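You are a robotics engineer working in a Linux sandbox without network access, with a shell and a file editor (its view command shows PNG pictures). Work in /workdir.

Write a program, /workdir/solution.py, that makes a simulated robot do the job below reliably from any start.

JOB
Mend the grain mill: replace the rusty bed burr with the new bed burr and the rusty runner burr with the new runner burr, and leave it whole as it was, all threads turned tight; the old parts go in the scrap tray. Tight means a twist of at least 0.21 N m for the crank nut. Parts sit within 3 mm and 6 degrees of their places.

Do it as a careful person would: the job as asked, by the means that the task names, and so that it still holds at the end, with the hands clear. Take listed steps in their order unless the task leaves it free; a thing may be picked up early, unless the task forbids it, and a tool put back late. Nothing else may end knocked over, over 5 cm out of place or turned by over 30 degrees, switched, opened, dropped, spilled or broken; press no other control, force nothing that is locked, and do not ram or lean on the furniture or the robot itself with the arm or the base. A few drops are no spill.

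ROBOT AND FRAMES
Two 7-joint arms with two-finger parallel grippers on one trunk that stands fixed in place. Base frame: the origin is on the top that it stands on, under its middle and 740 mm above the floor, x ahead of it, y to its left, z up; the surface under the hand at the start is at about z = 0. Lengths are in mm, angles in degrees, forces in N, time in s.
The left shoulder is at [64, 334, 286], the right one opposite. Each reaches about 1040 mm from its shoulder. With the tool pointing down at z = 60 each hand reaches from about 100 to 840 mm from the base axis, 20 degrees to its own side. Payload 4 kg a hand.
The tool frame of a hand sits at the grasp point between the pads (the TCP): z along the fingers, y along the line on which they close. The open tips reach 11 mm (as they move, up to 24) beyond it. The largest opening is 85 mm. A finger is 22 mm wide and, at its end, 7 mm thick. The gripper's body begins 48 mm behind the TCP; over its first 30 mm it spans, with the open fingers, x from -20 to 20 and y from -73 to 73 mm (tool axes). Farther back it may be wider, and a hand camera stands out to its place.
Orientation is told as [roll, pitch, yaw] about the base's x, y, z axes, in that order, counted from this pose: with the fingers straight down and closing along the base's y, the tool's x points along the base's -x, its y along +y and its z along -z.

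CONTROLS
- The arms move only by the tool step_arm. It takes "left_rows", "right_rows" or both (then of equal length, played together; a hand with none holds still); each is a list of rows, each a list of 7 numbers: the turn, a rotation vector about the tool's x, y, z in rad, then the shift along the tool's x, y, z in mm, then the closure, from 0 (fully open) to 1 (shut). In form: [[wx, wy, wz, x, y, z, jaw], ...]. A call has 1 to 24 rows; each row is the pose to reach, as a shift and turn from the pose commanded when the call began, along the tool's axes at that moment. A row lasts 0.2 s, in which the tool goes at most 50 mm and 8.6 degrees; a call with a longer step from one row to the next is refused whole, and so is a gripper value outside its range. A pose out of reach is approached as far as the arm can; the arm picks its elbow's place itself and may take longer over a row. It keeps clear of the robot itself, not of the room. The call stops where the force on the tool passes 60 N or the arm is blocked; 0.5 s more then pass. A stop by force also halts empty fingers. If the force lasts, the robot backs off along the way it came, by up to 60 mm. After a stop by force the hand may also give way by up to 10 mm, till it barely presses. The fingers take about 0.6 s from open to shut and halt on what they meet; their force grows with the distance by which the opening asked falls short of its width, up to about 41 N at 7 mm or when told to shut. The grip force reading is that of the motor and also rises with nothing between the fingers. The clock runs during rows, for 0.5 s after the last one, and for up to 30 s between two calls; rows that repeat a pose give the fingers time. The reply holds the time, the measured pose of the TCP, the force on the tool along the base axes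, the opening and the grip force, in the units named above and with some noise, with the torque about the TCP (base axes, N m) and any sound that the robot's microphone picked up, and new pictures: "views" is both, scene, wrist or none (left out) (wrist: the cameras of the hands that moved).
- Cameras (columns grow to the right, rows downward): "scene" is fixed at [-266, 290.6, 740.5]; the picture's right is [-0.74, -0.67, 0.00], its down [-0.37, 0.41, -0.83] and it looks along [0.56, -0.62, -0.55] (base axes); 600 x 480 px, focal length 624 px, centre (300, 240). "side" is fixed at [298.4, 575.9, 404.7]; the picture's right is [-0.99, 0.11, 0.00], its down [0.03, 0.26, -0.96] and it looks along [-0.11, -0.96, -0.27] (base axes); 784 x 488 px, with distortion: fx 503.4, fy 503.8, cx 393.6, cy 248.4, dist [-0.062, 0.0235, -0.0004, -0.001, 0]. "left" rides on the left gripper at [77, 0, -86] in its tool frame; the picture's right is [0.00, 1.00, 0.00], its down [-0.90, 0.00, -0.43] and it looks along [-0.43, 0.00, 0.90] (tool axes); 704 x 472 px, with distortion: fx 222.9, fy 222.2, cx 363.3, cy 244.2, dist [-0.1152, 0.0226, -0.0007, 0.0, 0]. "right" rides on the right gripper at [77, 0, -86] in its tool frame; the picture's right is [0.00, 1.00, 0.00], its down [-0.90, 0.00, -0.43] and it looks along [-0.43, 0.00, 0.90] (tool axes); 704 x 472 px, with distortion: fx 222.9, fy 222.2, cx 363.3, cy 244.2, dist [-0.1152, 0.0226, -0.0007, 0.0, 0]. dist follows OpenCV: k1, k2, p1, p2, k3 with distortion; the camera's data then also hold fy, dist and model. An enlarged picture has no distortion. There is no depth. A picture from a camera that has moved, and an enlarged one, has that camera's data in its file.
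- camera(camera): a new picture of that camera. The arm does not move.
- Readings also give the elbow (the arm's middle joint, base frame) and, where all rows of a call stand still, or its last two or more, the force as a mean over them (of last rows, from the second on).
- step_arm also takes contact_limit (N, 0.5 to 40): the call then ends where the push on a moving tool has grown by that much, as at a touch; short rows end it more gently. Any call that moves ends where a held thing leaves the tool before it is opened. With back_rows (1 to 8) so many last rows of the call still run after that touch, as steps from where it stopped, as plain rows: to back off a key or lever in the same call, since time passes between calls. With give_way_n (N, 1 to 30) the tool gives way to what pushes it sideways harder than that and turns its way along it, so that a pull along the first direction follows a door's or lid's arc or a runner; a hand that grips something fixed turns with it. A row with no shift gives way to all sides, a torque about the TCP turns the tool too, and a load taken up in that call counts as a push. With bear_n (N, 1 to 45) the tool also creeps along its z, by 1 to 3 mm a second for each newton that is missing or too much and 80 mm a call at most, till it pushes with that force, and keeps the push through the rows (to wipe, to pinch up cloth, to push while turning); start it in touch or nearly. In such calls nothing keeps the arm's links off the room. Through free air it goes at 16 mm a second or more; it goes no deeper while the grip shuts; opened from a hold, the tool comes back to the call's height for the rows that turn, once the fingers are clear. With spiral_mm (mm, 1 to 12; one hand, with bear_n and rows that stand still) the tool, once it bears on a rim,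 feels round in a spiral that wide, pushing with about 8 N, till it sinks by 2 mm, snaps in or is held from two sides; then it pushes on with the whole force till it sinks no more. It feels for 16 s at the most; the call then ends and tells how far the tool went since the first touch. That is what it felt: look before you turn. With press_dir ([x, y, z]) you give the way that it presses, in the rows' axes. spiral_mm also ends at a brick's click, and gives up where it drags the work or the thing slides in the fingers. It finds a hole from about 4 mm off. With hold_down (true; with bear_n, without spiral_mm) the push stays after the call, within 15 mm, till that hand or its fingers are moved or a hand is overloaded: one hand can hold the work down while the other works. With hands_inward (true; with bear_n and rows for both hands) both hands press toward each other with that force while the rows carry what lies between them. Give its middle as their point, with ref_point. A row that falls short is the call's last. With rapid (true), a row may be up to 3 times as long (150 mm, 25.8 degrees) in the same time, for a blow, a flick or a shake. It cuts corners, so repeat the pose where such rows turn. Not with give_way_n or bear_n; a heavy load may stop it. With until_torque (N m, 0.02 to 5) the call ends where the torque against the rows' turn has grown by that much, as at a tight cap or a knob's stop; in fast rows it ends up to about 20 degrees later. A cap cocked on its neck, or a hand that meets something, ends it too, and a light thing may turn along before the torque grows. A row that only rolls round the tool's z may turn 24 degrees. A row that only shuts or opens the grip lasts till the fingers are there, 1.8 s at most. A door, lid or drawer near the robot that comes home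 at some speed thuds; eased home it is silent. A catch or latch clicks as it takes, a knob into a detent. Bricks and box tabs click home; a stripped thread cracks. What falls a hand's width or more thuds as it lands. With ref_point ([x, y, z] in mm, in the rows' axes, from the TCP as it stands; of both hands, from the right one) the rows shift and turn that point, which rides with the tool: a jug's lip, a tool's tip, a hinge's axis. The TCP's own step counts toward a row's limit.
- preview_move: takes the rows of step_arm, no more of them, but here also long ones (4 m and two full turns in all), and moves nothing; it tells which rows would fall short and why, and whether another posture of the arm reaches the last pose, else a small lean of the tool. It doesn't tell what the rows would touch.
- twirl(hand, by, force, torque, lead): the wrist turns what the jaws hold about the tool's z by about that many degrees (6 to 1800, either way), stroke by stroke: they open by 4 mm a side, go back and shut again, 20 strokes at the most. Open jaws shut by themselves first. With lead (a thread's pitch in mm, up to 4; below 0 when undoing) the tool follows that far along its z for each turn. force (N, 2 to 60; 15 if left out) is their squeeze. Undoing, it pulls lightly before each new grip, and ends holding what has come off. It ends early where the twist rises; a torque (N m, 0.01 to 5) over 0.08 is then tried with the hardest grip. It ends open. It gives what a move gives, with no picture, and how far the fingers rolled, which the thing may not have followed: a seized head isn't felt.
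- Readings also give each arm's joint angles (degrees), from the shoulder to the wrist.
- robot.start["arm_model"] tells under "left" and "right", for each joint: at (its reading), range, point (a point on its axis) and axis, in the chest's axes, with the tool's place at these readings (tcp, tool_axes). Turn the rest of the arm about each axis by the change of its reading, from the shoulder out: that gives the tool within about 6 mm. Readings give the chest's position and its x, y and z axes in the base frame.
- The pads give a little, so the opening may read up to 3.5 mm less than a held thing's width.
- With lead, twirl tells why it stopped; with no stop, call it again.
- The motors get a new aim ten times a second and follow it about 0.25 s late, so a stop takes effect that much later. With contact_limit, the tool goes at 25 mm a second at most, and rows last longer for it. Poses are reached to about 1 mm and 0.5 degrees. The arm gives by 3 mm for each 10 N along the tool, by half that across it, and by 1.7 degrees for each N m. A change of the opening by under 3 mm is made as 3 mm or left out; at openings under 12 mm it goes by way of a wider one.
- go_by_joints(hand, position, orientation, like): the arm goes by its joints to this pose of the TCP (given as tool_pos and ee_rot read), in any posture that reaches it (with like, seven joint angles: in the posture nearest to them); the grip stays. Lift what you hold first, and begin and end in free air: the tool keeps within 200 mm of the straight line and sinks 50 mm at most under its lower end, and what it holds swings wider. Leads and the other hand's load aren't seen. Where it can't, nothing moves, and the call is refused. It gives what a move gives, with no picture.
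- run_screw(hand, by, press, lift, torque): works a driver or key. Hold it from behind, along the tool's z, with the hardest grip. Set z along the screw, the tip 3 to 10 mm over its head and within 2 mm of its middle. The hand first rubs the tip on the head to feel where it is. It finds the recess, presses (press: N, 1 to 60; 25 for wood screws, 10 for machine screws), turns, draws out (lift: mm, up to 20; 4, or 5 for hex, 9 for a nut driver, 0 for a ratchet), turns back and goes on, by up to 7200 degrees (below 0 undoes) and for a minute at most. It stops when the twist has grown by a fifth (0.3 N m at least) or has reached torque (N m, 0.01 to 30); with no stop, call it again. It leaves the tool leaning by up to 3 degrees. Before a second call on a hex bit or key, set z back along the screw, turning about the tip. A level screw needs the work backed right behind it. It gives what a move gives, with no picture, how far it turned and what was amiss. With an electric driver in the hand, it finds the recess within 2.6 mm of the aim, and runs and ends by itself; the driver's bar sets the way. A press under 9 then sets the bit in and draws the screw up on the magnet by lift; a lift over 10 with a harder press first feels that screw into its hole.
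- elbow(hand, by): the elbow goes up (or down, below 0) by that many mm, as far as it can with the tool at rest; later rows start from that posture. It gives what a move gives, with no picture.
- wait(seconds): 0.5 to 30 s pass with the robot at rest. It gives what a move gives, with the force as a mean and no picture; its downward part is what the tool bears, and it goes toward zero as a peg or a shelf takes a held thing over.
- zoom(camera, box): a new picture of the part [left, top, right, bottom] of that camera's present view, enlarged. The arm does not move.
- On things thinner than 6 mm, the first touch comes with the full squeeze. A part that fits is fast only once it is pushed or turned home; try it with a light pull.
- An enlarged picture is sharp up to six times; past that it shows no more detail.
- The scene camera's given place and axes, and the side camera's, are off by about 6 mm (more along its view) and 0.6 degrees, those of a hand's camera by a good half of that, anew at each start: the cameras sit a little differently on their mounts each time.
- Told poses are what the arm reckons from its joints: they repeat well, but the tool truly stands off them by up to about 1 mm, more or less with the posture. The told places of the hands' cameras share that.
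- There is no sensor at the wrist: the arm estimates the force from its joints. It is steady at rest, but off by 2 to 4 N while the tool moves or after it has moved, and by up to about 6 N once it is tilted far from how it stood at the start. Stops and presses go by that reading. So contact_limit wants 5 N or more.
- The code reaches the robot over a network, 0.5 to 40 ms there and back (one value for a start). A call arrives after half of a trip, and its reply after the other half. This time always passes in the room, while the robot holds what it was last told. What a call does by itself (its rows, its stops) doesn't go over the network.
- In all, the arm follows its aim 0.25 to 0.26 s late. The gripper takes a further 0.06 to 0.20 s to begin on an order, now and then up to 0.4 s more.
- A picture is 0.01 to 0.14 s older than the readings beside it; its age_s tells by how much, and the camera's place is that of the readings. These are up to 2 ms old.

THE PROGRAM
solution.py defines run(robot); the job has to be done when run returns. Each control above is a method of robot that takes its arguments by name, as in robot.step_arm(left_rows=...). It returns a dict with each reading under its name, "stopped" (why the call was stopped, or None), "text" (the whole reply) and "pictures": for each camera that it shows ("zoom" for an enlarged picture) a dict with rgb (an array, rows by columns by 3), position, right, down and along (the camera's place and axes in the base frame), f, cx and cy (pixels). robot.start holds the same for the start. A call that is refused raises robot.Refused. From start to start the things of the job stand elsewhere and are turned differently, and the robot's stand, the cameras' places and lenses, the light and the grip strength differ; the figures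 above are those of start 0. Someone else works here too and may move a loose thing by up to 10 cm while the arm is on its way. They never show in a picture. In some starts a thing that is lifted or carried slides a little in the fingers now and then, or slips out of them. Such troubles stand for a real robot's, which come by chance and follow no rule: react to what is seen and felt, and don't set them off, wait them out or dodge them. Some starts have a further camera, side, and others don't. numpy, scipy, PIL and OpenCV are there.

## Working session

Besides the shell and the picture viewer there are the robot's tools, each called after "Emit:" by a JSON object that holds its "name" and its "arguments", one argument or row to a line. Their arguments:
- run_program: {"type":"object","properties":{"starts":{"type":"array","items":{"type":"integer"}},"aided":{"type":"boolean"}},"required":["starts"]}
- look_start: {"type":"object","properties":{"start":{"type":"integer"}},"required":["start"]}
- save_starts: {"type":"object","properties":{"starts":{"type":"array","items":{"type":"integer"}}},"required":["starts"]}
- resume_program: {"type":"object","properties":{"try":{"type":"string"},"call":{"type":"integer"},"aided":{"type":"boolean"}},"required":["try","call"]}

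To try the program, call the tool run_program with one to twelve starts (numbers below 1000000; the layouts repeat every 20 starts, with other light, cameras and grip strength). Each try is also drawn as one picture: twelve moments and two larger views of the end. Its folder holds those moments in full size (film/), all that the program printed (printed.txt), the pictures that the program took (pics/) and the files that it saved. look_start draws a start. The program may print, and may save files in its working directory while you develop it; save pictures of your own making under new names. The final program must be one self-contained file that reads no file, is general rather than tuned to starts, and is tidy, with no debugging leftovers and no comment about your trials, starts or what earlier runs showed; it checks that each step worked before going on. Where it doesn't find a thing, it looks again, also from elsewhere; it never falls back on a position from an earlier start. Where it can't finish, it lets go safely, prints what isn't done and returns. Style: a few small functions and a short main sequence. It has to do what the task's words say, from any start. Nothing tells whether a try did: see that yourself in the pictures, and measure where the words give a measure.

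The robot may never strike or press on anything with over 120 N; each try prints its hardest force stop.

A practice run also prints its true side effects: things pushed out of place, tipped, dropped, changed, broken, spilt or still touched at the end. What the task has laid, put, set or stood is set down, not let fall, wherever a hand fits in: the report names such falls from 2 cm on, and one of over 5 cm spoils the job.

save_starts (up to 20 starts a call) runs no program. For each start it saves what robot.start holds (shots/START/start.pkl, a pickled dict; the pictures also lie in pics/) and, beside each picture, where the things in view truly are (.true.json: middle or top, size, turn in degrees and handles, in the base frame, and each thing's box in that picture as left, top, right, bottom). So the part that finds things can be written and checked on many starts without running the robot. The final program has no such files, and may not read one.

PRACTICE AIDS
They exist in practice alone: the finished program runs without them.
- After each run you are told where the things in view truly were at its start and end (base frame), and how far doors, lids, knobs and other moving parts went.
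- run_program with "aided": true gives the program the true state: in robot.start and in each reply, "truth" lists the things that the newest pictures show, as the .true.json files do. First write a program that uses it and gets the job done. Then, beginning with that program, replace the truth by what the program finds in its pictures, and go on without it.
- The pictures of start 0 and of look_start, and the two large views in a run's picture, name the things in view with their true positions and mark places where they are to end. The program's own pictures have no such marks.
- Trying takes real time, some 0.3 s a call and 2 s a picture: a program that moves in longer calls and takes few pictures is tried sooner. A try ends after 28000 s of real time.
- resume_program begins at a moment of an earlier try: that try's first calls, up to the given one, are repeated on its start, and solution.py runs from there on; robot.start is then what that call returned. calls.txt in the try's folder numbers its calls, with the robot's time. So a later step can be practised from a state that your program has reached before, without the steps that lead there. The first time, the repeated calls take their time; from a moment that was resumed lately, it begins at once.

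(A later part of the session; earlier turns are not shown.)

```bash
cd /workdir; cat src/a_base.py src/a_dev.py src/b_vision.py
```

```text
"""Mend the grain mill: swap both rusty burrs for the new ones and put it together again.

Lengths are in mm and angles in degrees, in the base frame. A pose is a 4 x 4 matrix. A part's
frame lies at the middle of its underside. A hand's heading is the way that its camera stands
out, and its tilt is how far the fingers point that way.
"""
from dataclasses import dataclass, field
from functools import cached_property, partial
from itertools import product

import cv2
import numpy as np
from scipy.optimize import least_squares
from scipy.spatial import ConvexHull
from scipy.spatial.transform import Rotation

UP = np.array([0.0, 0.0, 1.0])
TIP_Z = 189.0      # top of the spindle
PLATE_Z = 81.0     # top of the mill's box
CELL = 2.5         # of the table maps
GRID_X, GRID_Y = np.meshgrid(np.arange(-100, 760, CELL), np.arange(-680, 680, CELL))


class Failed(Exception):
    """A step went wrong; it may work when it is started anew."""


class Hopeless(Exception):
    """The job cannot be finished."""


# ---------------------------------------------------------------- geometry

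def wrap(angle, period=360):
    return (angle + period / 2) % period - period / 2


def unit(heading):
    return np.array([np.cos(np.radians(heading)), np.sin(np.radians(heading)), 0.0])


def bearing(vector):
    return np.degrees(np.arctan2(vector[1], vector[0]))


def pose(position, yaw=0.0, pitch=0.0, roll=0.0):
    matrix = np.eye(4)
    matrix[:3, :3] = Rotation.from_euler("xyz", [roll, pitch, yaw], degrees=True).as_matrix()
    matrix[:3, 3] = position
    return matrix


def tool_pose(position, heading, tilt=0.0, roll=0.0):
    return pose(position, heading + 180, tilt, roll) @ np.diag([-1.0, 1.0, -1.0, 1.0])


def tool_angles(tool):
    """Heading, tilt and roll of a tool pose."""
    roll, tilt, yaw = Rotation.from_matrix(tool[:3, :3] * [-1, 1, -1]).as_euler("xyz", degrees=True)
    return yaw + 180, tilt, roll


def shifted(matrix, by):
    return pose(by) @ matrix


def apply(matrix, points):
    return points @ matrix[:3, :3].T + matrix[:3, 3]


def yaw_of(matrix):
    return bearing(matrix[:3, 0])


def lean_of(matrix):
    return np.degrees(np.arccos(np.clip(matrix[2, 2], -1, 1)))


def likeness(tools, tool):
    """1 for the same pose, and little once it is 50 mm or 25 degrees away."""
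    cosine = (np.einsum("...ij,ij->...", tools[..., :3, :3], tool[:3, :3]) - 1) / 2
    return np.exp(-((tools - tool)[..., :3, 3] ** 2).sum(-1) / 35 ** 2 - 20 * (1 - cosine))


def gap(a, b):
    """Level distance between two poses."""
    return np.linalg.norm(a[:2, 3] - b[:2, 3])

import time, pickle
_T0 = time.time(); _LOG = open("log.txt", "w"); _TRUTH = {}; _N = [0, 0]; _LAST = [None]
def LOG(*a): print(*a, file=_LOG, flush=True)
def P(m): return "(%.1f %.1f %.1f y%.1f l%.1f)" % (*m[:3, 3], yaw_of(m), lean_of(m))
def LOGCALL(arm, control, a):
    r = arm.reading; g = lambda k: r[arm.side + "_" + k]; _N[0] += 1
    opt = " ".join(f"{k}={v}" for k, v in a.items() if k in ("contact_limit", "bear_n", "spiral_mm", "until_torque", "give_way_n"))
    ex = " | ".join(l for l in r["text"].split("\n") if not l.startswith(("left_", "right_", "chest", "t:", "left joints", "right joints", "stopped")))
    n = len(a.get(arm.side + "_rows", []))
    LOG("  #%d [%d] t%.1f" % (_N[0], time.time() - _T0, r["t"]), arm.side[0], control[:5], n, opt, "p", g("tool_pos"), "r", g("ee_rot"), "F", g("contact_force"), "Tz", g("wrist_torque")[2], "w", g("grip_width"), "gf", g("finger_force"), "q", [int(v) for v in g("joint angles")], (r["stopped"] or "")[:90], ex[:300])
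def LOGPIC(arm, r):
    _N[0] += 1; _LAST[0] = r.get("truth")
    for t in r.get("truth") or []:
        if t and "centre" in t: _TRUTH[t["name"]] = t
def TRUE(part):
    t = _TRUTH.get({"hopper": "mill hopper", "crank": "mill crank"}.get(part.name, part.name), None)
    if not t: return ""
    c = np.array(t["centre"], float) - [0, 0, part.height / 2]
    if part.name == "crank": c -= 41 * unit(t["yaw"])
    return "TRUE (%.1f %.1f %.1f y%.0f l%.0f)" % (*c, t["yaw"], t["tilt"])
def SAVE(n, a): cv2.imwrite(n, a.astype(np.uint8) * 255)
def OVER(view, outline, where, text, guess, arm):
    pickle.dump(dict(picture={k: v for k, v in view.picture.items() if k != "rgb"}, mount=arm.mount, guess=guess, found=where, text=text, tool=arm.tool, hold=arm.hold if arm.part else None, truth=_LAST[0]), open("s%03d.pkl" % _N[0], "wb"))
    im = view.rgb[:, :, ::-1].copy(); _N[1] += 1
    for u in view.project(apply(where, outline[:, :3])): cv2.circle(im, tuple(int(x) for x in np.round(np.clip(u, -99, 9999) * 16)), 20, (255, 255, 0), -1, cv2.LINE_AA, 4)
    cv2.putText(im, "#%d %s" % (_N[0], text), (5, im.shape[0] - 10), 0, 0.8, (255, 255, 255), 2)
    cv2.imwrite("o%03d.jpg" % _N[0], im)
    LOG("      pic #%d" % _N[0], "mount", np.round(view.position - view.picture["position"], 2).tolist())
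def EXTRA(arm):
    for cam in (arm.side, "scene"):
        r = arm.robot.camera(camera=cam); LOGPIC(arm, r)
    LOG("EXTRA #%d" % _N[0], [(n, t["centre"], t["yaw"], t["tilt"]) for n, t in _TRUTH.items() if n.split()[0] in ("mill", "new", "rusty", "crank")])
def STAGE(bench, action, part):
    LOG("=====", action.__name__, part.name, "after call", _N[0], "t", bench.left.reading["t"])
    state = dict(mill=bench.mill, tray=bench.tray, bare=bench.bare, others=bench.others, mount=bench.left.mount, parts=[(p.pose, p.yaw) for p in bench.parts])
    pickle.dump(state, open("state_%s_%s.pkl" % (action.__name__, part.name.replace(" ", "_")), "wb"))
def EXAMINED(bench, part, point, views, score, found):
    LOG("examined", part.name, "%.2f" % score, np.round(point), P(found) if views else None, "middle", np.round(apply(found, part.height / 2 * UP)) if views else None, _TRUTH.get({"hopper": "mill hopper", "crank": "mill crank"}.get(part.name, part.name)))
    pickle.dump(dict(pictures=[v.picture for v in views], mount=bench.left.mount, point=point, name=part.name, found=found, score=score, truth=dict(_TRUTH), mill=bench.mill), open("e%03d.pkl" % _N[0], "wb"))
    ims = []
    for v in views:
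        im = v.rgb[:, :, ::-1].copy()
        for u in v.project(apply(found, part.outline[:, :3])): cv2.circle(im, tuple(int(x) for x in np.round(np.clip(u, -99, 9999) * 16)), 24, (255, 255, 0), -1, cv2.LINE_AA, 4)
        ims.append(cv2.resize(im, (int(im.shape[1] * 400 / im.shape[0]), 400), interpolation=cv2.INTER_AREA))
    if ims: cv2.imwrite("e%03d.jpg" % _N[0], cv2.putText(np.hstack(ims), "#%d %s %.2f" % (_N[0], part.name, score), (5, 390), 0, 0.8, (255, 255, 255), 2))
def SEARCHED(bench, part, view):
    pickle.dump(dict(picture=view.picture, mount=bench.left.mount, name=part.name, truth=dict(_TRUTH), mill=bench.mill, others=bench.others, tray=bench.tray, parts=[(p.pose, p.missing) for p in bench.parts]), open("w%03d.pkl" % _N[0], "wb"))
_ROUTES = {}
def LOGROUTE(corners, room, reach):
    if len(_ROUTES) > 3000: [_ROUTES.pop(k) for k in list(_ROUTES)[:2000]]
    _ROUTES.pop(id(corners), None); _ROUTES[id(corners)] = (corners, room, reach)
# ---------------------------------------------------------------- pictures

def ramp(value, low, high):
    return np.clip((value - low) / (high - low), 0, 1)


def colour_maps(rgb):
    """How much each pixel looks like each material, from 0 to 1."""
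    red, green, blue = np.log(rgb.astype(np.float32) + 6).transpose(2, 0, 1)
    u, v, light = red - green, green - blue, rgb.max(2).astype(np.float32)
    grey = ramp(u + v, 0.45, 0.3) * ramp(u, -0.25, -0.15)
    wood = ramp(u + v, 0.3, 0.45) * ramp(u, 0.66, 0.56) * ramp(v / np.maximum(u, 0.01), 0.7, 0.9)
    wood *= ramp(v / np.maximum(u, 0.01), 3.4, 2.8) * ramp(light, 20, 35)
    return {"wood": wood, "steel": grey * ramp(light, 25, 45), "paper": grey * ramp(light, 110, 150),
            "green": ramp(u, -0.12, -0.25), "black": ramp(light, 60, 35),
            "brass": ramp(v, 0.7, 0.9) * ramp(u, 0.6, 0.5), "rust": ramp(u, 0.55, 0.7) * ramp(light, 40, 60)}


class View:
    """A picture with its camera; mount is that camera's error as a shift and a turn."""

    def __init__(self, picture, mount=np.zeros(6)):
        self.picture, self.rgb, self.colours = picture, picture["rgb"], None
        axes = np.array([picture[key] for key in ("right", "down", "along")], float).T
        self.position = picture["position"] + axes @ mount[:3]
        self.axes = axes @ Rotation.from_rotvec(np.radians(mount[3:])).as_matrix()

    def project(self, points):
        local = (points - self.position) @ self.axes
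        flat = local[..., :2] / np.maximum(local[..., 2:], 1e-3)
        if self.picture.get("dist") is not None:
            k1, k2 = self.picture["dist"][:2]
            r2 = np.minimum((flat ** 2).sum(-1, keepdims=True), 9)
            flat = flat * (1 + k1 * r2 + k2 * r2 ** 2)
        focal = [self.picture["f"], self.picture.get("fy", self.picture["f"])]
        return flat * focal + [self.picture["cx"], self.picture["cy"]]

    def scale(self, point):
        """Pixels to the mm at a point."""
        return self.picture["f"] / ((point - self.position) @ self.axes[:, 2])

    def sample(self, image, pixels):
        return cv2.remap(image, np.clip(pixels, -9, 9999).astype(np.float32), None, cv2.INTER_LINEAR)

    def shows(self, colour, points):
        """How much a 2-D array of points looks like a material."""
        self.colours = self.colours or colour_maps(self.rgb)
        return self.sample(self.colours[colour], self.project(points))

    def plane(self, colour, z):
        return self.shows(colour, np.dstack([GRID_X, GRID_Y, np.full_like(GRID_X, z)]))


def ring(inner, outer):
    return lambda x, y: (np.hypot(x, y) >= inner) & (np.hypot(x, y) <= outer)


def strip(x0, x1, y0, y1):
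    return lambda x, y: (x >= x0) & (x <= x1) & (abs(y) >= y0) & (abs(y) <= y1)


def match(views, marks, yaws=(0,), allowed=True, agree=1):
    """Best place on the table for marks (material, height, shape, weight): its score and pose.

    The score of a place is the mean over the `agree` views that show it best.
    """
    every = np.s_[::2, ::2] if len(yaws) * len(views) > 40 else np.s_[:, :]
    planes = [[view.plane(colour, z)[every].copy() for colour, z, _, _ in marks] for view in views]
    x, y = (grid[every] for grid in np.meshgrid(*[np.arange(-104, 105) * CELL] * 2))
    allowed, best = np.broadcast_to(allowed, GRID_X.shape)[every], (-np.inf, None)
    for yaw in yaws:
        c, s, _ = unit(yaw)
        masks = [shape(c * x + s * y, c * y - s * x) for _, _, shape, _ in marks]
        used = np.maximum(abs(x), abs(y)) <= np.maximum(abs(x), abs(y))[np.any(masks, 0)].max()
        kernels = [mask[used].reshape(used.any(0).sum(), -1) * mark[3] / mask.sum() for mask, mark in zip(masks, marks)]
        scores = [sum(cv2.filter2D(plane, -1, kernel, borderType=cv2.BORDER_CONSTANT)
                      for plane, kernel in zip(maps, kernels)) for maps in planes]
        score = np.where(allowed, np.sort(scores, 0)[-agree:].mean(0), -1)
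        at = np.unravel_index(score.argmax(), score.shape)
        if score[at] > best[0]:
            best = (float(score[at]), pose([GRID_X[every][at], GRID_Y[every][at], 0], yaw))
    return best


def around(place, radius):
    return np.hypot(GRID_X - place[0, 3], GRID_Y - place[1, 3]) < radius
```

```bash
cd /workdir; cat src/c_fit.py src/d_parts.py
```

```text
# ---------------------------------------------------------------- fitting outlines
# An outline has a row for each point on an edge: the point, the edge's direction and the normals
# of the two faces that meet there. The point shows if one of those is turned to the camera.

def circle(radius, z, face=1, side=0, count=40):
    out = np.array([unit(a) for a in np.arange(count) * 360 / count])
    return np.hstack([out * radius + z * UP, np.cross(UP, out), np.tile(face * UP, (count, 1)), side * out])


def line(start, end, face=1, side=(0, 0, 0), count=10):
    way = np.subtract(end, start)
    return np.array([[*(start + way * k), *(way / np.linalg.norm(way)), *(face * UP), *side]
                     for k in np.linspace(0.08, 0.92, count)])


def box(length, width, z, face=1, count=10):
    corners = np.array([[1, 1, 1], [-1, 1, 1], [-1, -1, 1], [1, -1, 1]]) * [length / 2, width / 2, z]
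    return np.vstack([line(corners[i - 1], corners[i], face, count=count) for i in range(4)])


def carried(poses, points):
    """The points as each of the poses places them."""
    return points @ poses[:, :3, :3].transpose(0, 2, 1) + poses[:, None, :3, 3]


def in_batches(function, poses):
    return np.hstack([function(some) for some in np.array_split(poses, len(poses) // 400 + 1)])


def edge_meter(view, near, blur):
    """A function that tells how well points with directions lie on the picture's edges, for many poses."""
    sigma = max(blur * view.scale(near), 0.8)
    image = cv2.GaussianBlur(np.log(view.rgb.astype(np.float32) + 25), (0, 0), sigma)
    gx, gy = (cv2.Sobel(image, -1, *d, scale=sigma / 8) for d in ((1, 0), (0, 1)))
    tensor = np.dstack([(gx * gx).sum(2), (gx * gy).sum(2), (gy * gy).sum(2)])

    def meter(poses, points, ways):
        pixels, ahead = (view.project(carried(poses, some)).astype(np.float32) for some in (points, points + ways))
        tx, ty = (ahead - pixels).transpose(2, 0, 1)
        xx, xy, yy = view.sample(tensor, pixels).transpose(2, 0, 1) / (tx * tx + ty * ty + 1e-9)
        across = np.sqrt(np.maximum(ty * ty * xx - 2 * tx * ty * xy + tx * tx * yy, 0))
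        along = np.sqrt(np.maximum(tx * tx * xx + 2 * tx * ty * xy + ty * ty * yy, 0))
        return np.maximum(across - along, 0) / (across + 0.08)
    return meter


def eyes_of(view, poses):
    """The camera's place in the frame of each pose."""
    return np.einsum("kij,ki->kj", poses[:, :3, :3], view.position - poses[:, :3, 3])


def showing(outline, eyes):
    points, _, *normals = np.split(outline, 4, axis=1)
    return np.any([eyes @ normal.T > (points * normal).sum(1) for normal in normals], 0)


def on_edges(view, outline, poses, blur):
    """How well an outline lies on the picture's edges at each pose, from 0 to 1."""
    meter = edge_meter(view, poses[0, :3, 3], blur)

    def mean(some):
        shown = showing(outline, eyes_of(view, some))
        return (meter(some, outline[:, :3], outline[:, 3:6]) * shown).sum(1) / np.maximum(shown.sum(1), 1)
    return in_batches(mean, poses)


def varied(poses, changes, pivot=np.zeros(3)):
    """Poses shifted (first three columns) and turned (last three) about a point of their own frame."""
    changes = np.array(changes, float)
    result = np.broadcast_to(poses, (len(changes), 4, 4)).copy()
    middles = carried(result, pivot[None])[:, 0] + changes[:, :3]
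    result[:, :3, :3] = Rotation.from_rotvec(np.radians(changes[:, 3:])).as_matrix() @ result[:, :3, :3]
    result[:, :3, 3] = middles - result[:, :3, :3] @ pivot
    return result


def fit(view, outline, guess, span=10.0, turn=0.0):
    """Slide an outline over the picture, within span and turn of the guess: its score and pose."""
    rough = max(span / 12, 0.3)
    for blur, reach, swing in ((rough, span, turn), (0.4, 1.5 * rough, turn), (0.18, 0.5, min(turn, 3)),
                               (0.18, 0.12, min(turn, 0.6))):
        steps = np.linspace(-reach, reach, 25 if reach == span else 9)
        yaws = np.linspace(-swing, swing, 31 if swing > 3 else 9 if swing else 1)
        poses = varied(guess, [[x, y, 0, 0, 0, yaw] for x in steps for y in steps for yaw in yaws])
        scores = on_edges(view, outline, poses, blur)
        guess = poses[scores.argmax()]
    return float(scores.max()), guess


# ---------------------------------------------------------------- fitting a part in any attitude

def all_edges(part, eyes):
    """A part's outline and the contours of its round walls, for many eyes: points, directions and which show."""
    x, radius, z = np.array([(x, radius * side, z) for x, radius, low, high in part.walls
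                             for z in np.arange(low + 1.5, high, 4) for side in (-1, 1)]).T
    axis, outline = np.c_[x, 0 * x, z], part.outline[::2]
    out = np.cross(UP, eyes[:, None] - axis)
    contours = axis + out * (radius / np.linalg.norm(out, axis=2))[..., None]
    points = np.hstack([np.broadcast_to(outline[:, :3], (len(eyes), len(outline), 3)), contours])
    _, widest, low, high = part.walls[0]
    share = ((low + high) / 2 - points[..., 2:]) / (eyes[:, None, 2:] - points[..., 2:])
    hidden = (share[..., 0] > 0) & (np.linalg.norm((points + share * (eyes[:, None] - points))[..., :2], axis=2) < widest - 1)
    shown = np.hstack([showing(outline, eyes), np.ones(contours.shape[:2], bool)]) & ~hidden
    return points, np.vstack([outline[:, 3:6], np.tile(UP, (len(axis), 1))]), shown


def weigh(views, part, poses, blur):
    """For each pose, how well its edges and colour match the pictures, and the share of its edges that shows."""
    def evidence(view, meter, some):
        points, ways, shown = all_edges(part, eyes_of(view, some))
        match = (meter(some, points, ways) * shown).sum(1) / shown.sum(1)
        return match * (0.5 + 0.5 * view.shows(part.colour, carried(some, part.core)).mean(1)), shown.mean(1)
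    near = poses[:, :3, 3].mean(0)
    return np.mean([in_batches(partial(evidence, view, edge_meter(view, near, blur)), poses) for view in views], 0)


def evolve(views, part, poses, freedom, random):
    """Keep the best poses and vary them ever less: the last one's worth, score and pose."""
    for blur, keep, brood in ((3, 200, 1), (2.5, 100, 20), (1.8, 40, 30), (1.2, 16, 60), (0.8, 8, 100), (0.5, 4, 150),
                              (0.35, 2, 250), (0.3, 1, 300)):
        changes = random.normal(size=(len(poses), brood, 6)) * blur * freedom
        changes *= random.uniform(size=(1, brood, 1)) * (np.arange(brood) > 0)[:, None]
        poses = varied(np.repeat(poses, brood, 0), changes.reshape(-1, 6), part.middle)
        scores, shown = weigh(views, part, poses, blur)
        sunk = np.maximum(-carried(poses, part.shell[::3])[..., 2].min(1) - 2 * blur, 0)
        worth = ((scores - 0.08 - sunk / 50) * np.sqrt(shown)).reshape(-1, brood)
        best = np.argsort(-worth.max(1))[:keep]
        best = best * brood + worth[best].argmax(1)
        poses = poses[best]
    return worth.max(), float(scores[best[0]]), poses[0]


def fit_freely(views, part, point, floor):
    """Fit a part near a point to several pictures, resting on a floor or else leaning: its score and pose."""
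    random, count, hull = np.random.default_rng(0), 9000, ConvexHull(part.shell)
    corners = hull.points[hull.simplices]
    areas = np.linalg.norm(np.cross(corners[:, 1] - corners[:, 0], corners[:, 2] - corners[:, 0]), axis=1)
    faces = hull.equations[random.choice(len(areas), count, p=areas / areas.sum())]
    faces[::4] = [0, 0, -1, 0]
    poses = np.tile(np.eye(4), (count, 1, 1))
    angles = [-bearing(faces.T), 180 - np.degrees(np.arccos(np.clip(faces[:, 2], -1, 1))), random.uniform(0, 360, count)]
    poses[:, :3, :3] = Rotation.from_euler("zyz", np.transpose(angles), degrees=True).as_matrix()
    poses[:, :3, 3] = point + random.normal(size=(count, 3)) * 11 - poses[:, :3, :3] @ part.middle
    poses[:, 2, 3] = floor - faces[:, 3]
    resting = evolve(views, part, poses, np.array([1.5, 1.5, 0, 0, 0, 5]), random)
    poses[::6] = resting[2]
    poses = varied(poses, random.normal(size=(count, 6)) * [4, 4, 7, 20, 20, 10] + [0, 0, 5, 0, 0, 0], part.middle)
    leaning = evolve(views, part, poses, np.array([1.2, 1.2, 1.2, 3, 3, 3]), random)
    LOG("resting %.3f %.2f" % resting[:2], P(resting[2]), "leaning %.3f %.2f" % leaning[:2], P(leaning[2]))  # DEV
    _LAST.append((resting, leaning))  # DEV
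    return (leaning if leaning[0] > 1.25 * resting[0] else resting)[1:]
# ---------------------------------------------------------------- the things

@dataclass(eq=False)
class Handle:
    """A cylinder of a part that the fingers can take."""
    width: float
    tip_z: float        # height of the fingertips over its foot
    foot: np.ndarray = field(default_factory=lambda: np.eye(4))
    headings: tuple = tuple(range(0, 360, 10))
    tilts: tuple = tuple(range(-117, 118, 9))

    def grips(self, **choice):
        """Tool poses on it, in the part's frame, for all or the chosen headings and tilts."""
        found, tip = [], finger_reach(self.width)
        for tilt in choice.get("tilts", self.tilts):
            tool = tool_pose([0, 0, 0], 0, tilt)
            on_axis = apply(tool, np.array([-np.clip(tilt / 9, -7, 7), 0, tip - max(abs(tilt) - 27, 0) / 9]))
            lowest = apply(tool, np.array([[-11, 0, tip], [11, 0, tip]]))[:, 2].min()
            found.append(shifted(tool, [-on_axis[0], -on_axis[1], self.tip_z - lowest]))
        turns = np.array([self.foot @ pose([0, 0, 0], heading) for heading in choice.get("headings", self.headings)])
        return (turns[:, None] @ found).reshape(-1, 4, 4)


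@dataclass(eq=False)
class Part:
    name: str
    colour: str
    seat_z: float       # height of its underside in the mill
    handles: list       # the first is the one to mount it by
    tilts: tuple        # of the hand that mounts it; a tilt lets the spindle pass the palm
    period: float       # the turn after which it looks the same, 0 if it is round
    solids: list        # upright prisms round it: x, half length, radius, height
    walls: list         # its round walls, the widest first: x, radius, bottom, top
    outline: np.ndarray
    pose: np.ndarray = None
    missing: bool = False   # then pose is only where it was last believed to be
    yaw: float = 0.0        # of its seat

    @property
    def height(self):
        return max(solid[3] for solid in self.solids)

    @property
    def radius(self):
        return self.solids[0][2]

    @property
    def middle(self):
        return self.solids[0][3] / 2 * UP

    @cached_property
    def core(self):
        """Points inside it."""
        return np.array([[x + a * np.cos(k), 0, height * (k % 3 + 1) / 4] + 0.7 * radius * unit(15 * k)
                         for x, a, radius, height in self.solids[:2] for k in range(24)])

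    @cached_property
    def shell(self):
        """Its outermost points."""
        rims = [circle(radius, z, count=24)[:, :3] + [x, 0, 0] for x, radius, *ends in self.walls for z in ends]
        points = np.vstack([self.outline[:, :3], *rims])
        return points[ConvexHull(points).vertices]

    def underside(self, where):
        return apply(where, self.shell)[:, 2].min()

    def lose(self, where, how):
        self.pose, self.missing = where, True
        raise Failed(f"the {self.name} {how}")


def both_ways(width, tip_z, height):
    return [Handle(width, tip_z), Handle(width, tip_z, pose(height * UP, pitch=180))]


def bed_burr(name, colour):
    outline = np.vstack([circle(28.8, 12, 1, 1), circle(29, 0, -1, 1), box(18.5, 18.5, 12), box(18.5, 18.5, 0, -1)])
    return Part(name, colour, 92, both_ways(58, 1.2, 12), (27,), 90, [(0, 0, 29, 12)], [(0, 29, 0, 12)], outline)


def runner_burr(name, colour):
    outline = np.vstack([circle(28.6, 12, 1, 1), circle(29, 0, -1, 1, 20), circle(10, 58, 1, 1, 20), box(14, 14, 68),
                         circle(4.4, 68, count=20), circle(4.4, 0, -1, count=10)])
    return Part(name, colour, 104, [Handle(20, 31), Handle(58, -2)], (38, 20, 0), 90, [(0, 0, 29, 12), (0, 0, 10, 68)],
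                [(0, 29, 0, 12), (0, 10, 14, 58)], outline)


def mill_hopper():
    outline = np.vstack([circle(28.5, 77, 1, 1), circle(25.7, 77), circle(39, 0, -1, 1)])
    handles = [Handle(57, 58), Handle(78, 1.2, pose(20 * UP, pitch=180))]
    return Part("hopper", "green", PLATE_Z, handles, (0,), 0, [(0, 0, 39, 77)], [(0, 36, 4, 40), (0, 26.5, 49, 73)], outline)


def mill_crank():
    faces = [[circle(15, z, face, face < 0), box(14.5, 14.5, z, face)] for z, face in ((12, 1), (0, -1))]
    bar = [line([18, 8 * side, z], [x, 6.3 * side, z], face, (0, side * (face < 0), 0))
           for side in (-1, 1) for x, z, face in ((72, 7.5, 1), (92, 3.5, -1))]
    handles = [Handle(30, 2, headings=(-10, 0, 10), tilts=(0, 14, 28)),
               Handle(30, 2, headings=(165, 180, 195), tilts=(0, -14, -28)), Handle(22, 17, pose([85, 0, 0]))]
    solids = [(0, 0, 15, 12), (45, 33, 8, 8), (85, 0, 11, 40)]
    return Part("crank", "black", 162, handles, (0,), 360, solids, [(0, 15, 0, 12), (85, 11, 18, 38)],
                np.vstack([*faces[0], *faces[1], *bar]))


def crank_nut():
    outline = np.vstack([circle(4.3, 15), circle(14.3, 15), circle(14.3, 4, -1), circle(10, 0, -1), circle(4.3, 0, -1)])
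    return Part("crank nut", "brass", 174, both_ways(29, 3.5, 15), (0,), 0, [(0, 0, 14.5, 15)],
                [(0, 14.7, 4, 15), (0, 10, 0, 4)], outline)


def frame(length, width, band):
    return lambda x, y: strip(-length - band, length + band, 0, width + band)(x, y) & ~strip(-length, length, 0, width)(x, y)


TIP = np.vstack([circle(3, 0), circle(4, -1, count=20)])
TRAY_RIM = box(199, 119, 22, count=20)
DISC_MARKS = [("steel", 12, ring(15, 27), 1), ("steel", 4, ring(34, 44), -1)]
MILL_MARKS = [("green", PLATE_Z, strip(-58, 58, 0, 58), 0.7), ("green", PLATE_Z, frame(68, 68, 20), -0.4),
              ("brass", TIP_Z, ring(5, 12), 0.3)]
TRAY_MARKS = [("steel", 10, strip(-88, 88, 0, 48), 0.7), ("steel", 15, frame(106, 66, 16), -0.7),
              ("wood", 10, strip(-88, 88, 0, 48), -0.3), ("wood", 15, frame(106, 66, 16), 0.3)]
LEAFLET_MARKS = [("paper", 8, strip(4, 16, 0, 205), 0.5), ("paper", 45, strip(30, 36, 0, 205), 0.2),
                 ("wood", 0, strip(-22, -6, 0, 205), 0.3), ("paper", 0, strip(-22, -6, 0, 205), -0.3),
                 ("paper", 8, strip(4, 16, 220, 250), -0.3), ("paper", 45, strip(30, 36, 220, 250), -0.2)]

# Obstacles are upright prisms with rounded corners: x, y, half length, half width, radius, height.
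MILL_SOLIDS = [(0, 0, 80, 80, 0, 18), (0, 0, 64, 64, 0, PLATE_Z), (0, 0, 0, 0, 33, 92), (0, 0, 0, 0, 13, 104),
               (0, 0, 0, 0, 4, TIP_Z)]
TRAY_SOLIDS = [(0, 59, 100, 0, 2, 22), (0, -59, 100, 0, 2, 22), (99, 0, 0, 60, 2, 22), (-99, 0, 0, 60, 2, 22)]
LEAFLET_SOLIDS = [(100 + 9 * k, 0, 100 - 9 * k, 212, 0, 25 * k + 18) for k in range(11)]
TRUNK_SOLIDS = [(60, 330, 0, 0, 50, 999), (60, -330, 0, 0, 50, 999), (0, 0, 0, 0, 48, 110), (-20, 0, 90, 35, 0, 130),
                (-60, 0, 65, 0, 22, 200), (-80, 0, 65, 0, 22, 300), (-100, 0, 65, 0, 22, 999)]


def placed(where, solids):
    """Solids in the base frame: x, y, half length, half width, radius, top, yaw."""
    return [(*apply(where, np.array([x, y, 0.0]))[:2], a, b, radius, where[2, 3] + height, yaw_of(where))
            for x, y, a, b, radius, height in solids]


def bounds(part):
    """A part as obstacles."""
    if lean_of(part.pose) < 10:
        return placed(part.pose, [(x, 0, a, 0, radius, height) for x, a, radius, height in part.solids])
    points = apply(part.pose, part.shell)
    middle, radius = cv2.minEnclosingCircle(points[:, :2].astype(np.float32))
    return [(*middle, 0, 0, radius, points[:, 2].max(), 0)]


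def beside(points, obstacles):
    """Level distance from each point to each obstacle."""
    x, y, a, b, radius, _, yaw = np.array(obstacles, np.float32).T
    dx, dy = points[..., :1] - x, points[..., 1:2] - y
    c, s = np.cos(np.radians(yaw)), np.sin(np.radians(yaw))
    return np.hypot(np.maximum(abs(c * dx + s * dy) - a, 0), np.maximum(abs(c * dy - s * dx) - b, 0)) - radius


def clearance(tools, balls, obstacles):
    """Least room between the obstacles and balls (x, y, z, radius, half height) that ride with each tool pose."""
    points = carried(tools, balls[:, :3]).astype(np.float32)
    over = points[..., 2:] - balls[:, 4:] - np.array(obstacles)[:, 5]
    return np.maximum(beside(points, obstacles) - balls[:, 3:4], over).min((1, 2))


def finger_reach(width):
    return np.interp(width, [17, 29, 42, 59, 72, 85], [24.7, 24, 22.6, 19.6, 16, 11])


def hand_balls(width):
    """The hand and wrist as balls in the tool frame; the first is the camera."""
    tip, half = finger_reach(width), width / 2
    balls = [(77, 0, -100, 28), (0, 0, -62, 20), (0, 0, -100, 42), (0, 0, -135, 42)]
    balls += [(0, 0, z, 48) for z in range(-170, -330, -38)]
    for side in (-1, 1):
        balls += [(x, side * (half + 4), tip - back, 4) for x in (-7, 7) for back in (4, 15, 27)]
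        balls += [(0, side * (half + 12), tip - 42, 13), (0, side * (half / 2 + 32), -62, 20), (45, side * 20, -160, 32)]
    return np.array([(*ball, ball[3]) for ball in balls], float)
```

```bash
cd /workdir; cat src/e_arm.py src/f_bench.py
```

```text
# ---------------------------------------------------------------- an arm

TIME_LIMIT = 1800.0
UPPER_ARM, FOREARM, HAND = 420.8, 314.3, 309.5


class Arm:
    def __init__(self, robot, side):
        self.robot, self.side, self.reading = robot, side, robot.start
        self.sign = 1 if side == "left" else -1
        self.shoulder = np.array([*robot.start["arm_model"][side]["point"][0][:2], 0]) + robot.start["chest position"]
        self.mount = np.zeros(6)
        self.opening = 85.0
        self.part, self.hold = None, None   # what it holds, and its pose in the tool frame
        self.width = 0.0                    # of that part between the fingers
        self.parked = self.slipped = False
        self.refused = []                   # tool poses that it could not get to
        self.start_tool = self.tool

    def read(self, name):
        return np.array(self.reading[f"{self.side}_{name}"], float)

    @property
    def tool(self):
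        roll, tilt, yaw = self.read("ee_rot")
        return tool_pose(self.read("tool_pos"), yaw + 180, tilt, roll)

    def call(self, control, **arguments):
        """Run a control that moves the arm; tells whether it was stopped early."""
        self.reading = getattr(self.robot, control)(**arguments)
        LOGCALL(self, control, arguments)  # DEV
        if self.part and not self.feels(self.width):
            part, self.part, self.slipped = self.part, None, True
            part.lose(self.tool @ self.hold, "slipped in the fingers")
        return bool(self.reading["stopped"])

    def feels(self, width):
        return abs(self.read("grip_width") - width + 1) < 3.5 and self.read("finger_force") > 10

    def rows(self, tools):
        steps = np.linalg.inv(self.tool) @ np.array(tools)
        turns = Rotation.from_matrix(steps[:, :3, :3]).as_rotvec()
        return [[*map(float, turn), *map(float, step[:3, 3]), 1 - self.opening / 85] for turn, step in zip(turns, steps)]

    def step(self, rows, **options):
        return self.call("step_arm", **{f"{self.side}_rows": rows}, **options)

    def polar(self, tool):
        heading, tilt, roll = tool_angles(tool)
        offset = tool[:3, 3] - self.shoulder
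        return np.array([bearing(offset), np.hypot(*offset[:2]), tool[2, 3], wrap(heading - bearing(offset)), tilt, roll])

    def from_polar(self, azimuth, radius, z, turn=0.0, tilt=0.0, roll=0.0):
        return tool_pose(self.shoulder * [1, 1, 0] + radius * unit(azimuth) + z * UP, azimuth + turn, tilt, roll)

    def path(self, corners, stride, swing=7.6):
        """Poses through the corners, on arcs round the shoulder and never twisting the wrist past its back."""
        poses = []
        for start, end in zip(corners, corners[1:]):
            a, b = self.polar(start), self.polar(end)
            d = b - a
            length = np.linalg.norm([np.radians(d[0]) * max(a[1], b[1]), d[1], d[2]])
            count = int(max(length / stride, np.linalg.norm([d[0] + d[3], d[4], d[5]]) / swing)) + 1
            poses += [self.from_polar(*(a + d * k / count)) for k in range(1, count + 1)]
        return poses

    def move(self, *corners, stride=40.0, **options):
        """Go through the corners; tells whether the hand was stopped or fell short."""
        poses = self.path([self.tool, *[corner for corner in corners for _ in range(2)][:-1]], stride)
        for first in range(0, len(poses), 22):
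            some = poses[first:first + 22]
            if self.step(self.rows(some), **options) or np.linalg.norm((self.tool - some[-1])[:3, 3]) > 8:
                return True
        return False

    def settle(self, tool):
        """Take out what is left of the way to a pose."""
        if np.linalg.norm(self.tool[:3, 3] - tool[:3, 3]) > 1.3:
            self.move(tool, stride=10)

    def rise(self, by, stride=20.0):
        return self.move(shifted(self.tool, by * UP), stride=stride)

    def grip(self, opening):
        self.opening = float(np.clip(opening, 0, 85))
        self.step([[0, 0, 0, 0, 0, 0, 1 - self.opening / 85]] * 2)

    def reach(self, tools):
        """Margin of each tool pose to the ends of the arm's reach, to its easy turns and to the mast."""
        wrists = tools[:, :3, 3] - HAND * tools[:, :3, 2] - self.shoulder
        distance, azimuth = np.linalg.norm(wrists, axis=1), bearing(wrists.T)
        sag = np.arccos(np.clip((distance ** 2 + FOREARM ** 2 - UPPER_ARM ** 2) / (2 * distance * FOREARM), -1, 1))
        slope = np.arcsin(wrists[:, 2] / distance) - sag
        forearms = [np.cos(slope) * np.cos(np.radians(azimuth)), np.cos(slope) * np.sin(np.radians(azimuth)), np.sin(slope)]
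        bend = np.degrees(np.arccos(np.clip((forearms * tools[:, :3, 2].T).sum(0), -1, 1)))
        turn = wrap(bearing(tools[:, :3, 0].T) - azimuth)
        past_mast = np.where(-self.sign * wrists[:, 1] > 300, 45 + wrists[:, 0] * 330 / (abs(wrists[:, 1]) + 1), 99)
        level = np.minimum(400 * (0.42 - abs(tools[:, 2, 1])), 600 * (-0.12 - tools[:, 2, 2]))
        return np.min([distance - 258, 716 - distance, 125 - abs(turn), 3 * (118 - bend), past_mast, level], 0) / 2

    def trust(self, tools):
        """Near 0 for tool poses like one that it could not get to, else 1."""
        return np.prod([np.ones(tools.shape[:-2]), *(1 - likeness(tools, tool) for tool in self.refused)], 0)

    def can_follow(self, *corners):
        paths = (self.path([self.tool, *corners], stride, stride / 4) for stride in (120, 180, 270, 400, 999))
        rows = self.rows(next(path for path in paths if len(path) <= 24))
        try:
            answer = self.robot.preview_move(**{f"{self.side}_rows": rows})["text"]
        except self.robot.Refused as refusal:
            answer = str(refusal)
        LOGPIC(self, {}), LOG("preview", len(rows), answer[:300])  # DEV
        return "every row is in reach" in answer

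    def unfold(self, azimuth, radius, z):
        """Go high over the table, with the elbow up and the wrist untwisted."""
        self.refused.clear()
        self.call("go_by_joints", hand=self.side, position=self.from_polar(azimuth, radius, z)[:3, 3].tolist(),
                  orientation=[0, 0, float(wrap(azimuth + 180))], like=[-self.sign * azimuth, 0, 0, 90, 0, 90, 0])

    def look(self):
        reply = self.robot.camera(camera=self.side)
        LOGPIC(self, reply)  # DEV
        return View(reply["pictures"][self.side], self.mount)

    def zoom(self, points, margin):
        """An enlarged picture of these points, or None if they are out of view."""
        moved, lens = self.tool @ np.linalg.inv(self.start_tool), self.robot.start["pictures"][self.side]
        axes = {key: moved[:3, :3] @ lens[key] for key in ("right", "down", "along")}
        view = View({**lens, **axes, "position": apply(moved, np.array(lens["position"]))}, self.mount)
        pixels, pad = view.project(points), margin * view.scale(points.mean(0))
        low = np.maximum(pixels.min(0) - pad, 0)
        high = np.minimum(pixels.max(0) + pad, np.array(view.rgb.shape[1::-1]) - 1)
        if pad < 0 or (high - low).min() < 8:
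            return None
        reply = self.robot.zoom(camera=self.side, box=[int(v) for v in (*low, *high)])
        LOGPIC(self, reply)  # DEV
        return View(reply["pictures"]["zoom"], self.mount)
# ---------------------------------------------------------------- the bench

@dataclass
class Bench:
    """What is known of the table and the things on it."""
    left: Arm
    right: Arm
    nut: Part = field(default_factory=crank_nut)
    crank: Part = field(default_factory=mill_crank)
    hopper: Part = field(default_factory=mill_hopper)
    old_runner: Part = field(default_factory=lambda: runner_burr("rusty runner burr", "rust"))
    old_bed: Part = field(default_factory=lambda: bed_burr("rusty bed burr", "rust"))
    new_runner: Part = field(default_factory=lambda: runner_burr("new runner burr", "steel"))
    new_bed: Part = field(default_factory=lambda: bed_burr("new bed burr", "steel"))
    mill: np.ndarray = None
    tray: np.ndarray = None
    bare: np.ndarray = None                         # map of where the table is known to be free
    others: list = field(default_factory=list)      # obstacles that the job has no use for

    @property
    def parts(self):
        return [self.nut, self.crank, self.hopper, self.old_runner, self.old_bed, self.new_runner, self.new_bed]

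    def seat(self, part):
        return pose(self.mill[:3, 3] + part.seat_z * UP, part.yaw)

    def on_spindle(self, where):
        return gap(where, self.mill) < 6 and lean_of(where) < 7

    def obstacles(self, but=None):
        found = placed(np.eye(4), TRUNK_SOLIDS) + placed(self.mill, MILL_SOLIDS) + self.others
        found += placed(self.tray, TRAY_SOLIDS) if self.tray is not None else []
        known = [part for part in self.parts if part.pose is not None and not part.missing and part is not but]
        return found + [solid for part in known for solid in bounds(part)]

    def comfort(self, arm, part, width, tools, floor=0.0):
        """How well each tool pose suits taking or leaving a part that rests at this height; 0 if it does not."""
        balls = hand_balls(width + 16)
        room = clearance(tools, balls, [solid for solid in self.obstacles(part) if solid[5] > floor + 1])
        lowest = (carried(tools, balls[:, :3])[..., 2] - balls[:, 3]).min(1) - floor
        reach = np.minimum(arm.reach(tools), arm.reach(pose(110 * UP) @ tools))
        margin = np.min([reach, room, 25 * lowest - 5], 0)
        return (margin > 3) * (np.minimum(margin, 25) + np.minimum(room, 60) / 20 + reach / 30 - 8 * tools[:, 2, 2])


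def load_balls(arm, tools):
    """The hand and what it holds as balls, for a way through these tool poses."""
    if not arm.part:
        return hand_balls(arm.opening)
    tipped = max(lean_of(tool @ arm.hold) for tool in tools) > 20
    return np.vstack([hand_balls(arm.width), [(*apply(arm.hold, np.array([x, 0, z])), a + radius, radius * tipped)
                                              for x, a, radius, height in arm.part.solids for z in (0, height)]])


def routes(bench, arm, target):
    """Ways to a pose, up, across and down, each with whether it is plainly free and in reach; best first."""
    start, obstacles, found = arm.tool, bench.obstacles(arm.part), []
    if gap(start, target) > 80 or start[:3, 2] @ target[:3, 2] < 0.9:
        obstacles.append((0, 0, 999, 999, 0, 70, 0))    # keep above low things that were not noticed
    ends = [arm.polar(start), arm.polar(target)]
    detours = [[], [arm.from_polar(-50 * arm.sign, 450, 340, *end[3:]) for end in ends],
               [arm.from_polar(*end[:2], 300, end[3]) for end in ends]]
    for via, lifts in product(detours, sorted(product((0, 20, 50, 90, 140, 200, 270), repeat=2), key=sum)):
        first, last = (shifted(end, lift * UP) for end, lift in zip((start, target), lifts))
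        poses = np.array(arm.path([first, first, *via, last], 20.0))
        room = min(clearance(poses, load_balls(arm, [first, *via, last]), obstacles).min(), 20)
        reach = np.clip(arm.reach(poses).min(), -24, 3)
        plain = room > 14 and reach == 3
        corners = [first] * (lifts[0] > 0) + via + [last] * (lifts[1] > 0)
        found.append((room + reach / 2 - sum(lifts) / 100 - len(via), plain, corners))
        LOGROUTE(corners, room, reach)  # DEV
        if plain and room == 20:
            break
    return [route[1:] for route in sorted(found, key=lambda route: -route[0])]


def travel(bench, arm, target):
    if arm.reading["t"] > TIME_LIMIT:
        raise Hopeless("the time is up")
    ways = routes(bench, arm, target)[:20:4]
    corners = next((corners for plain, corners in ways if plain or arm.can_follow(*corners, target)), ways[0][1])
    LOG("travel room %.0f reach %.0f via" % _ROUTES[id(corners)][1:], [round(c[2, 3]) for c in corners])  # DEV
    arm.parked = False
    if arm.move(*corners, target, stride=30.0 if arm.part else 40.0):
        arm.refused.append(target)
        raise Failed(f"the {arm.side} arm was held up on its way")
    if abs(np.sin(np.radians(arm.read("joint angles")[1:3])).prod()) > 0.4:
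        arm.call("elbow", hand=arm.side, by=250)


def can_reach(bench, arm, tool):
    """Whether the arm can come down to a tool pose."""
    above = shifted(tool, 90 * UP)
    if arm.can_follow(*routes(bench, arm, above)[0][1], above, tool):
        return True
    arm.refused.append(tool)
    return False


def best_in_reach(bench, arm, scores, *tools):
    """Index of the best score whose tool poses the arm can get to, or None."""
    for _ in range(25):
        worth = scores * np.prod([arm.trust(some) for some in tools], 0)
        at = np.unravel_index(worth.argmax(), worth.shape)
        if worth[at] < 2:
            break
        LOG("try %.1f" % worth[at], *[np.round(arm.polar(some[at])) for some in tools])  # DEV
        if all(can_reach(bench, arm, some[at]) for some in tools):
            return at
    return None


def hover(bench, arm, point, unlike=()):
    """Bring the camera to where it sees a point unhindered, from another side than in those views."""
    ahead, balls, obstacles = bearing(point - arm.shoulder), hand_balls(85), bench.obstacles()
    tools = np.array([pose(point * [1, 1, 0], ahead + turn) @ tool_pose([-back, side, z], 0, tilt)
                      for z in (250, 320, 400) for back, tilt in ((40, 0), (130, 20), (-60, 0), (220, 35))
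                      for turn in (0, -45, 45, -85, 85) for side in (0, -140, 140)])
    rays = carried(tools, balls[:1, :3])[:, 0] - point
    rays /= np.linalg.norm(rays, axis=1, keepdims=True)
    lines = point + rays[:, None] * np.arange(50, 200, 15)[:, None]
    hidden = ((beside(lines, obstacles) < 10) & (lines[..., 2:] < np.array(obstacles)[:, 5])).any((1, 2))
    news = [np.linalg.norm(rays - (view.position - point) / np.linalg.norm(view.position - point), axis=1) for view in unlike]
    room = np.minimum(clearance(tools, balls, obstacles), arm.reach(tools))
    worth = np.minimum(room, 20) + 15 * ~hidden + 20 * np.min([np.full(len(tools), 0.6), *news], 0) - np.arange(len(tools)) / 30
    at = best_in_reach(bench, arm, (room > 8) * worth, tools)
    if at is None:
        raise Failed("the camera cannot be brought there")
    arm.opening = 85.0
    travel(bench, arm, tools[at])


def park(bench, arm):
    if not arm.parked:
        travel(bench, arm, arm.from_polar(*PARKING[arm.side]))
        arm.unfold(*PARKING[arm.side])
        arm.parked = True


# ---------------------------------------------------------------- the first look round

PARKING = {"left": (45, 300, 450), "right": (-95, 300, 450)}
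LOOKOUTS = [(-45, 280, 420), (0, 330, 400), (-70, 480, 400), (-35, 480, 400)]


def find_mill(bench, views):
    for lookout in LOOKOUTS:
        bench.left.unfold(*lookout)
        views.append(bench.left.look())
        score, bench.mill = match(views, MILL_MARKS, range(-45, 45, 9), agree=2)
        LOG("mill %.2f" % score, P(bench.mill))  # DEV
        if score > 0.55:
            return
    raise Failed("the mill was not found")


def calibrate(bench, views):
    """Look at the spindle's tip from several sides to learn both its place and the camera's error."""
    arm, tip, seen = bench.left, pose(bench.mill[:3, 3] + TIP_Z * UP), []
    outline, ahead = np.vstack([TIP, circle(4.3, 0), circle(14.3, 0)]), bearing(tip[:3, 3] - arm.shoulder)
    for turn, tilt, back, z in ((0, 0, 40, 330), (75, 0, 0, 250), (45, 30, 0, 270), (0, 0, 70, 250), (-75, 0, 0, 250)):
        travel(bench, arm, tool_pose(bench.mill[:3, 3] - back * unit(ahead + turn) + z * UP, ahead + turn, tilt))
        views.append(arm.look())
        view = arm.zoom(tip[None, :3, 3], 32)
        score, found = fit(view, outline, tip, 16)
        if score > 0.25:
            tip = fit(view, TIP, found, 1)[1]
            seen.append((view, view.project(tip[:3, 3])))
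        LOG("cal %.2f" % score, P(tip))  # DEV
    if len(seen) < 4:
        raise Failed("the crank nut was not found on the mill")

    def misses(x):
        off = [(View(view.picture, x[:6]).project(x[6:]) - pixel) / view.scale(x[6:]) for view, pixel in seen]
        return np.concatenate([np.ravel(off) / 0.25, x[:3] / 3.5, x[3:6] / 0.35, [(x[8] - TIP_Z) / 0.7]])
    solved = least_squares(misses, np.r_[np.zeros(6), tip[:3, 3]], loss="soft_l1").x
    LOG("calib", np.round(solved, 2), np.round(misses(solved)[:-7] * .25, 2))  # DEV
    arm.mount, bench.mill[:2, 3] = solved[:6], solved[6:8]


def note_mill(bench, views):
    """Note how the mill and its crank are turned, to put all back that way."""
    yaws = np.arange(-180, 180, 1.0)
    bars = np.array([[bench.mill[:3, 3] + r * unit(yaw) + 169 * UP for r in range(40, 70, 3)] for yaw in yaws])
    dark = sum(view.shows("black", bars).mean(1) for view in views)
    crank_yaw = bearing(sum(unit(yaw) for yaw in yaws[dark > 0.9 * dark.max()]))
    plates = [fit(views[0], box(*size, PLATE_Z, count=20), bench.mill, 2, 12) for size in ((120, 128), (128, 120))]
    bench.mill = pose(bench.mill[:3, 3], yaw_of(max(plates, key=lambda plate: plate[0])[1]))
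    LOG("crank yaw %.1f plate %.1f" % (crank_yaw, yaw_of(bench.mill)), [round(p[0], 2) for p in plates])  # DEV
    for part in bench.parts:
        part.yaw = yaw_of(bench.mill) if part in (bench.old_bed, bench.new_bed) else crank_yaw
        if part not in (bench.new_bed, bench.new_runner):
            part.pose = bench.seat(part)


def find_new_burrs(bench, views):
    """The two steel discs, told apart by a close look at one."""
    first = match(views, DISC_MARKS, agree=3)
    second = match(views, DISC_MARKS, allowed=~around(first[1], 50), agree=3)
    LOG("discs %.2f %.2f" % (first[0], second[0]), P(first[1]), P(second[1]))  # DEV
    burrs = [bench.new_bed, bench.new_runner]
    hover(bench, bench.left, first[1][:3, 3])
    views.append(bench.left.look())
    fits = [sight(bench.left, burr, first[1], 12) for burr in burrs]
    if fits[1][0] > fits[0][0]:
        burrs.reverse(), fits.reverse()
    burrs[0].pose, burrs[0].missing = fits[0][1], fits[0][0] < GOOD_FIT
    burrs[1].pose, burrs[1].missing = second[1], second[0] < 0.6


def note_table(bench, views):
    """Find the tray, the leaflet, the new burrs and whatever else stands on the table."""
    score, tray = match(views, TRAY_MARKS, range(0, 180, 10), agree=2)
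    bench.tray = tray if score > 0.75 else None
    LOG("tray %.2f" % score, P(tray))  # DEV
    score, leaflet = match(views, LEAFLET_MARKS, range(-30, 31, 3), agree=2)
    LOG("leaflet %.2f" % score, P(leaflet))  # DEV
    bench.others = placed(leaflet, LEAFLET_SOLIDS) if score > 0.5 else []
    find_new_burrs(bench, views)
    solid = [np.max([cv2.blur(view.plane("wood", z), (3, 3)) for view in views], 0) < 0.6 for z in (0, 25, 50, 75)]
    cells = np.dstack([GRID_X, GRID_Y])
    unknown = solid[0] & solid[1] & (beside(cells, bench.obstacles()).min(2) > 12)
    count, labels = cv2.connectedComponents(cv2.morphologyEx(unknown.astype(np.uint8), cv2.MORPH_OPEN, np.ones((7, 7))))
    for blob in (labels == k for k in range(1, count)):
        middle, radius = cv2.minEnclosingCircle(cells[blob].astype(np.float32))
        if radius < 90 and solid[0][around(pose([*middle, 0]), radius + 25) & ~blob].mean() < 0.35:
            bench.others.append((*middle, 0, 0, radius, 25 * sum(level[blob].mean() > 0.3 for level in solid) + 10, 0))
            LOG("other", np.round(bench.others[-1]))  # DEV
    own = [around(part.pose, 45) for part in (bench.new_bed, bench.new_runner) if not part.missing]
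    bench.bare = np.any([~solid[0], *own], 0)
    SAVE("bare.png", bench.bare)  # DEV


def survey(bench):
    start = bench.left.robot.start["pictures"]
    views = [View(start["right"]), View(start["left"])]
    bench.right.unfold(*PARKING["right"])
    bench.right.parked = True
    find_mill(bench, views)
    calibrate(bench, views)
    views[1:] = [View(view.picture, bench.left.mount) for view in views[1:]]
    note_mill(bench, views[-5:])
    note_table(bench, views)
```

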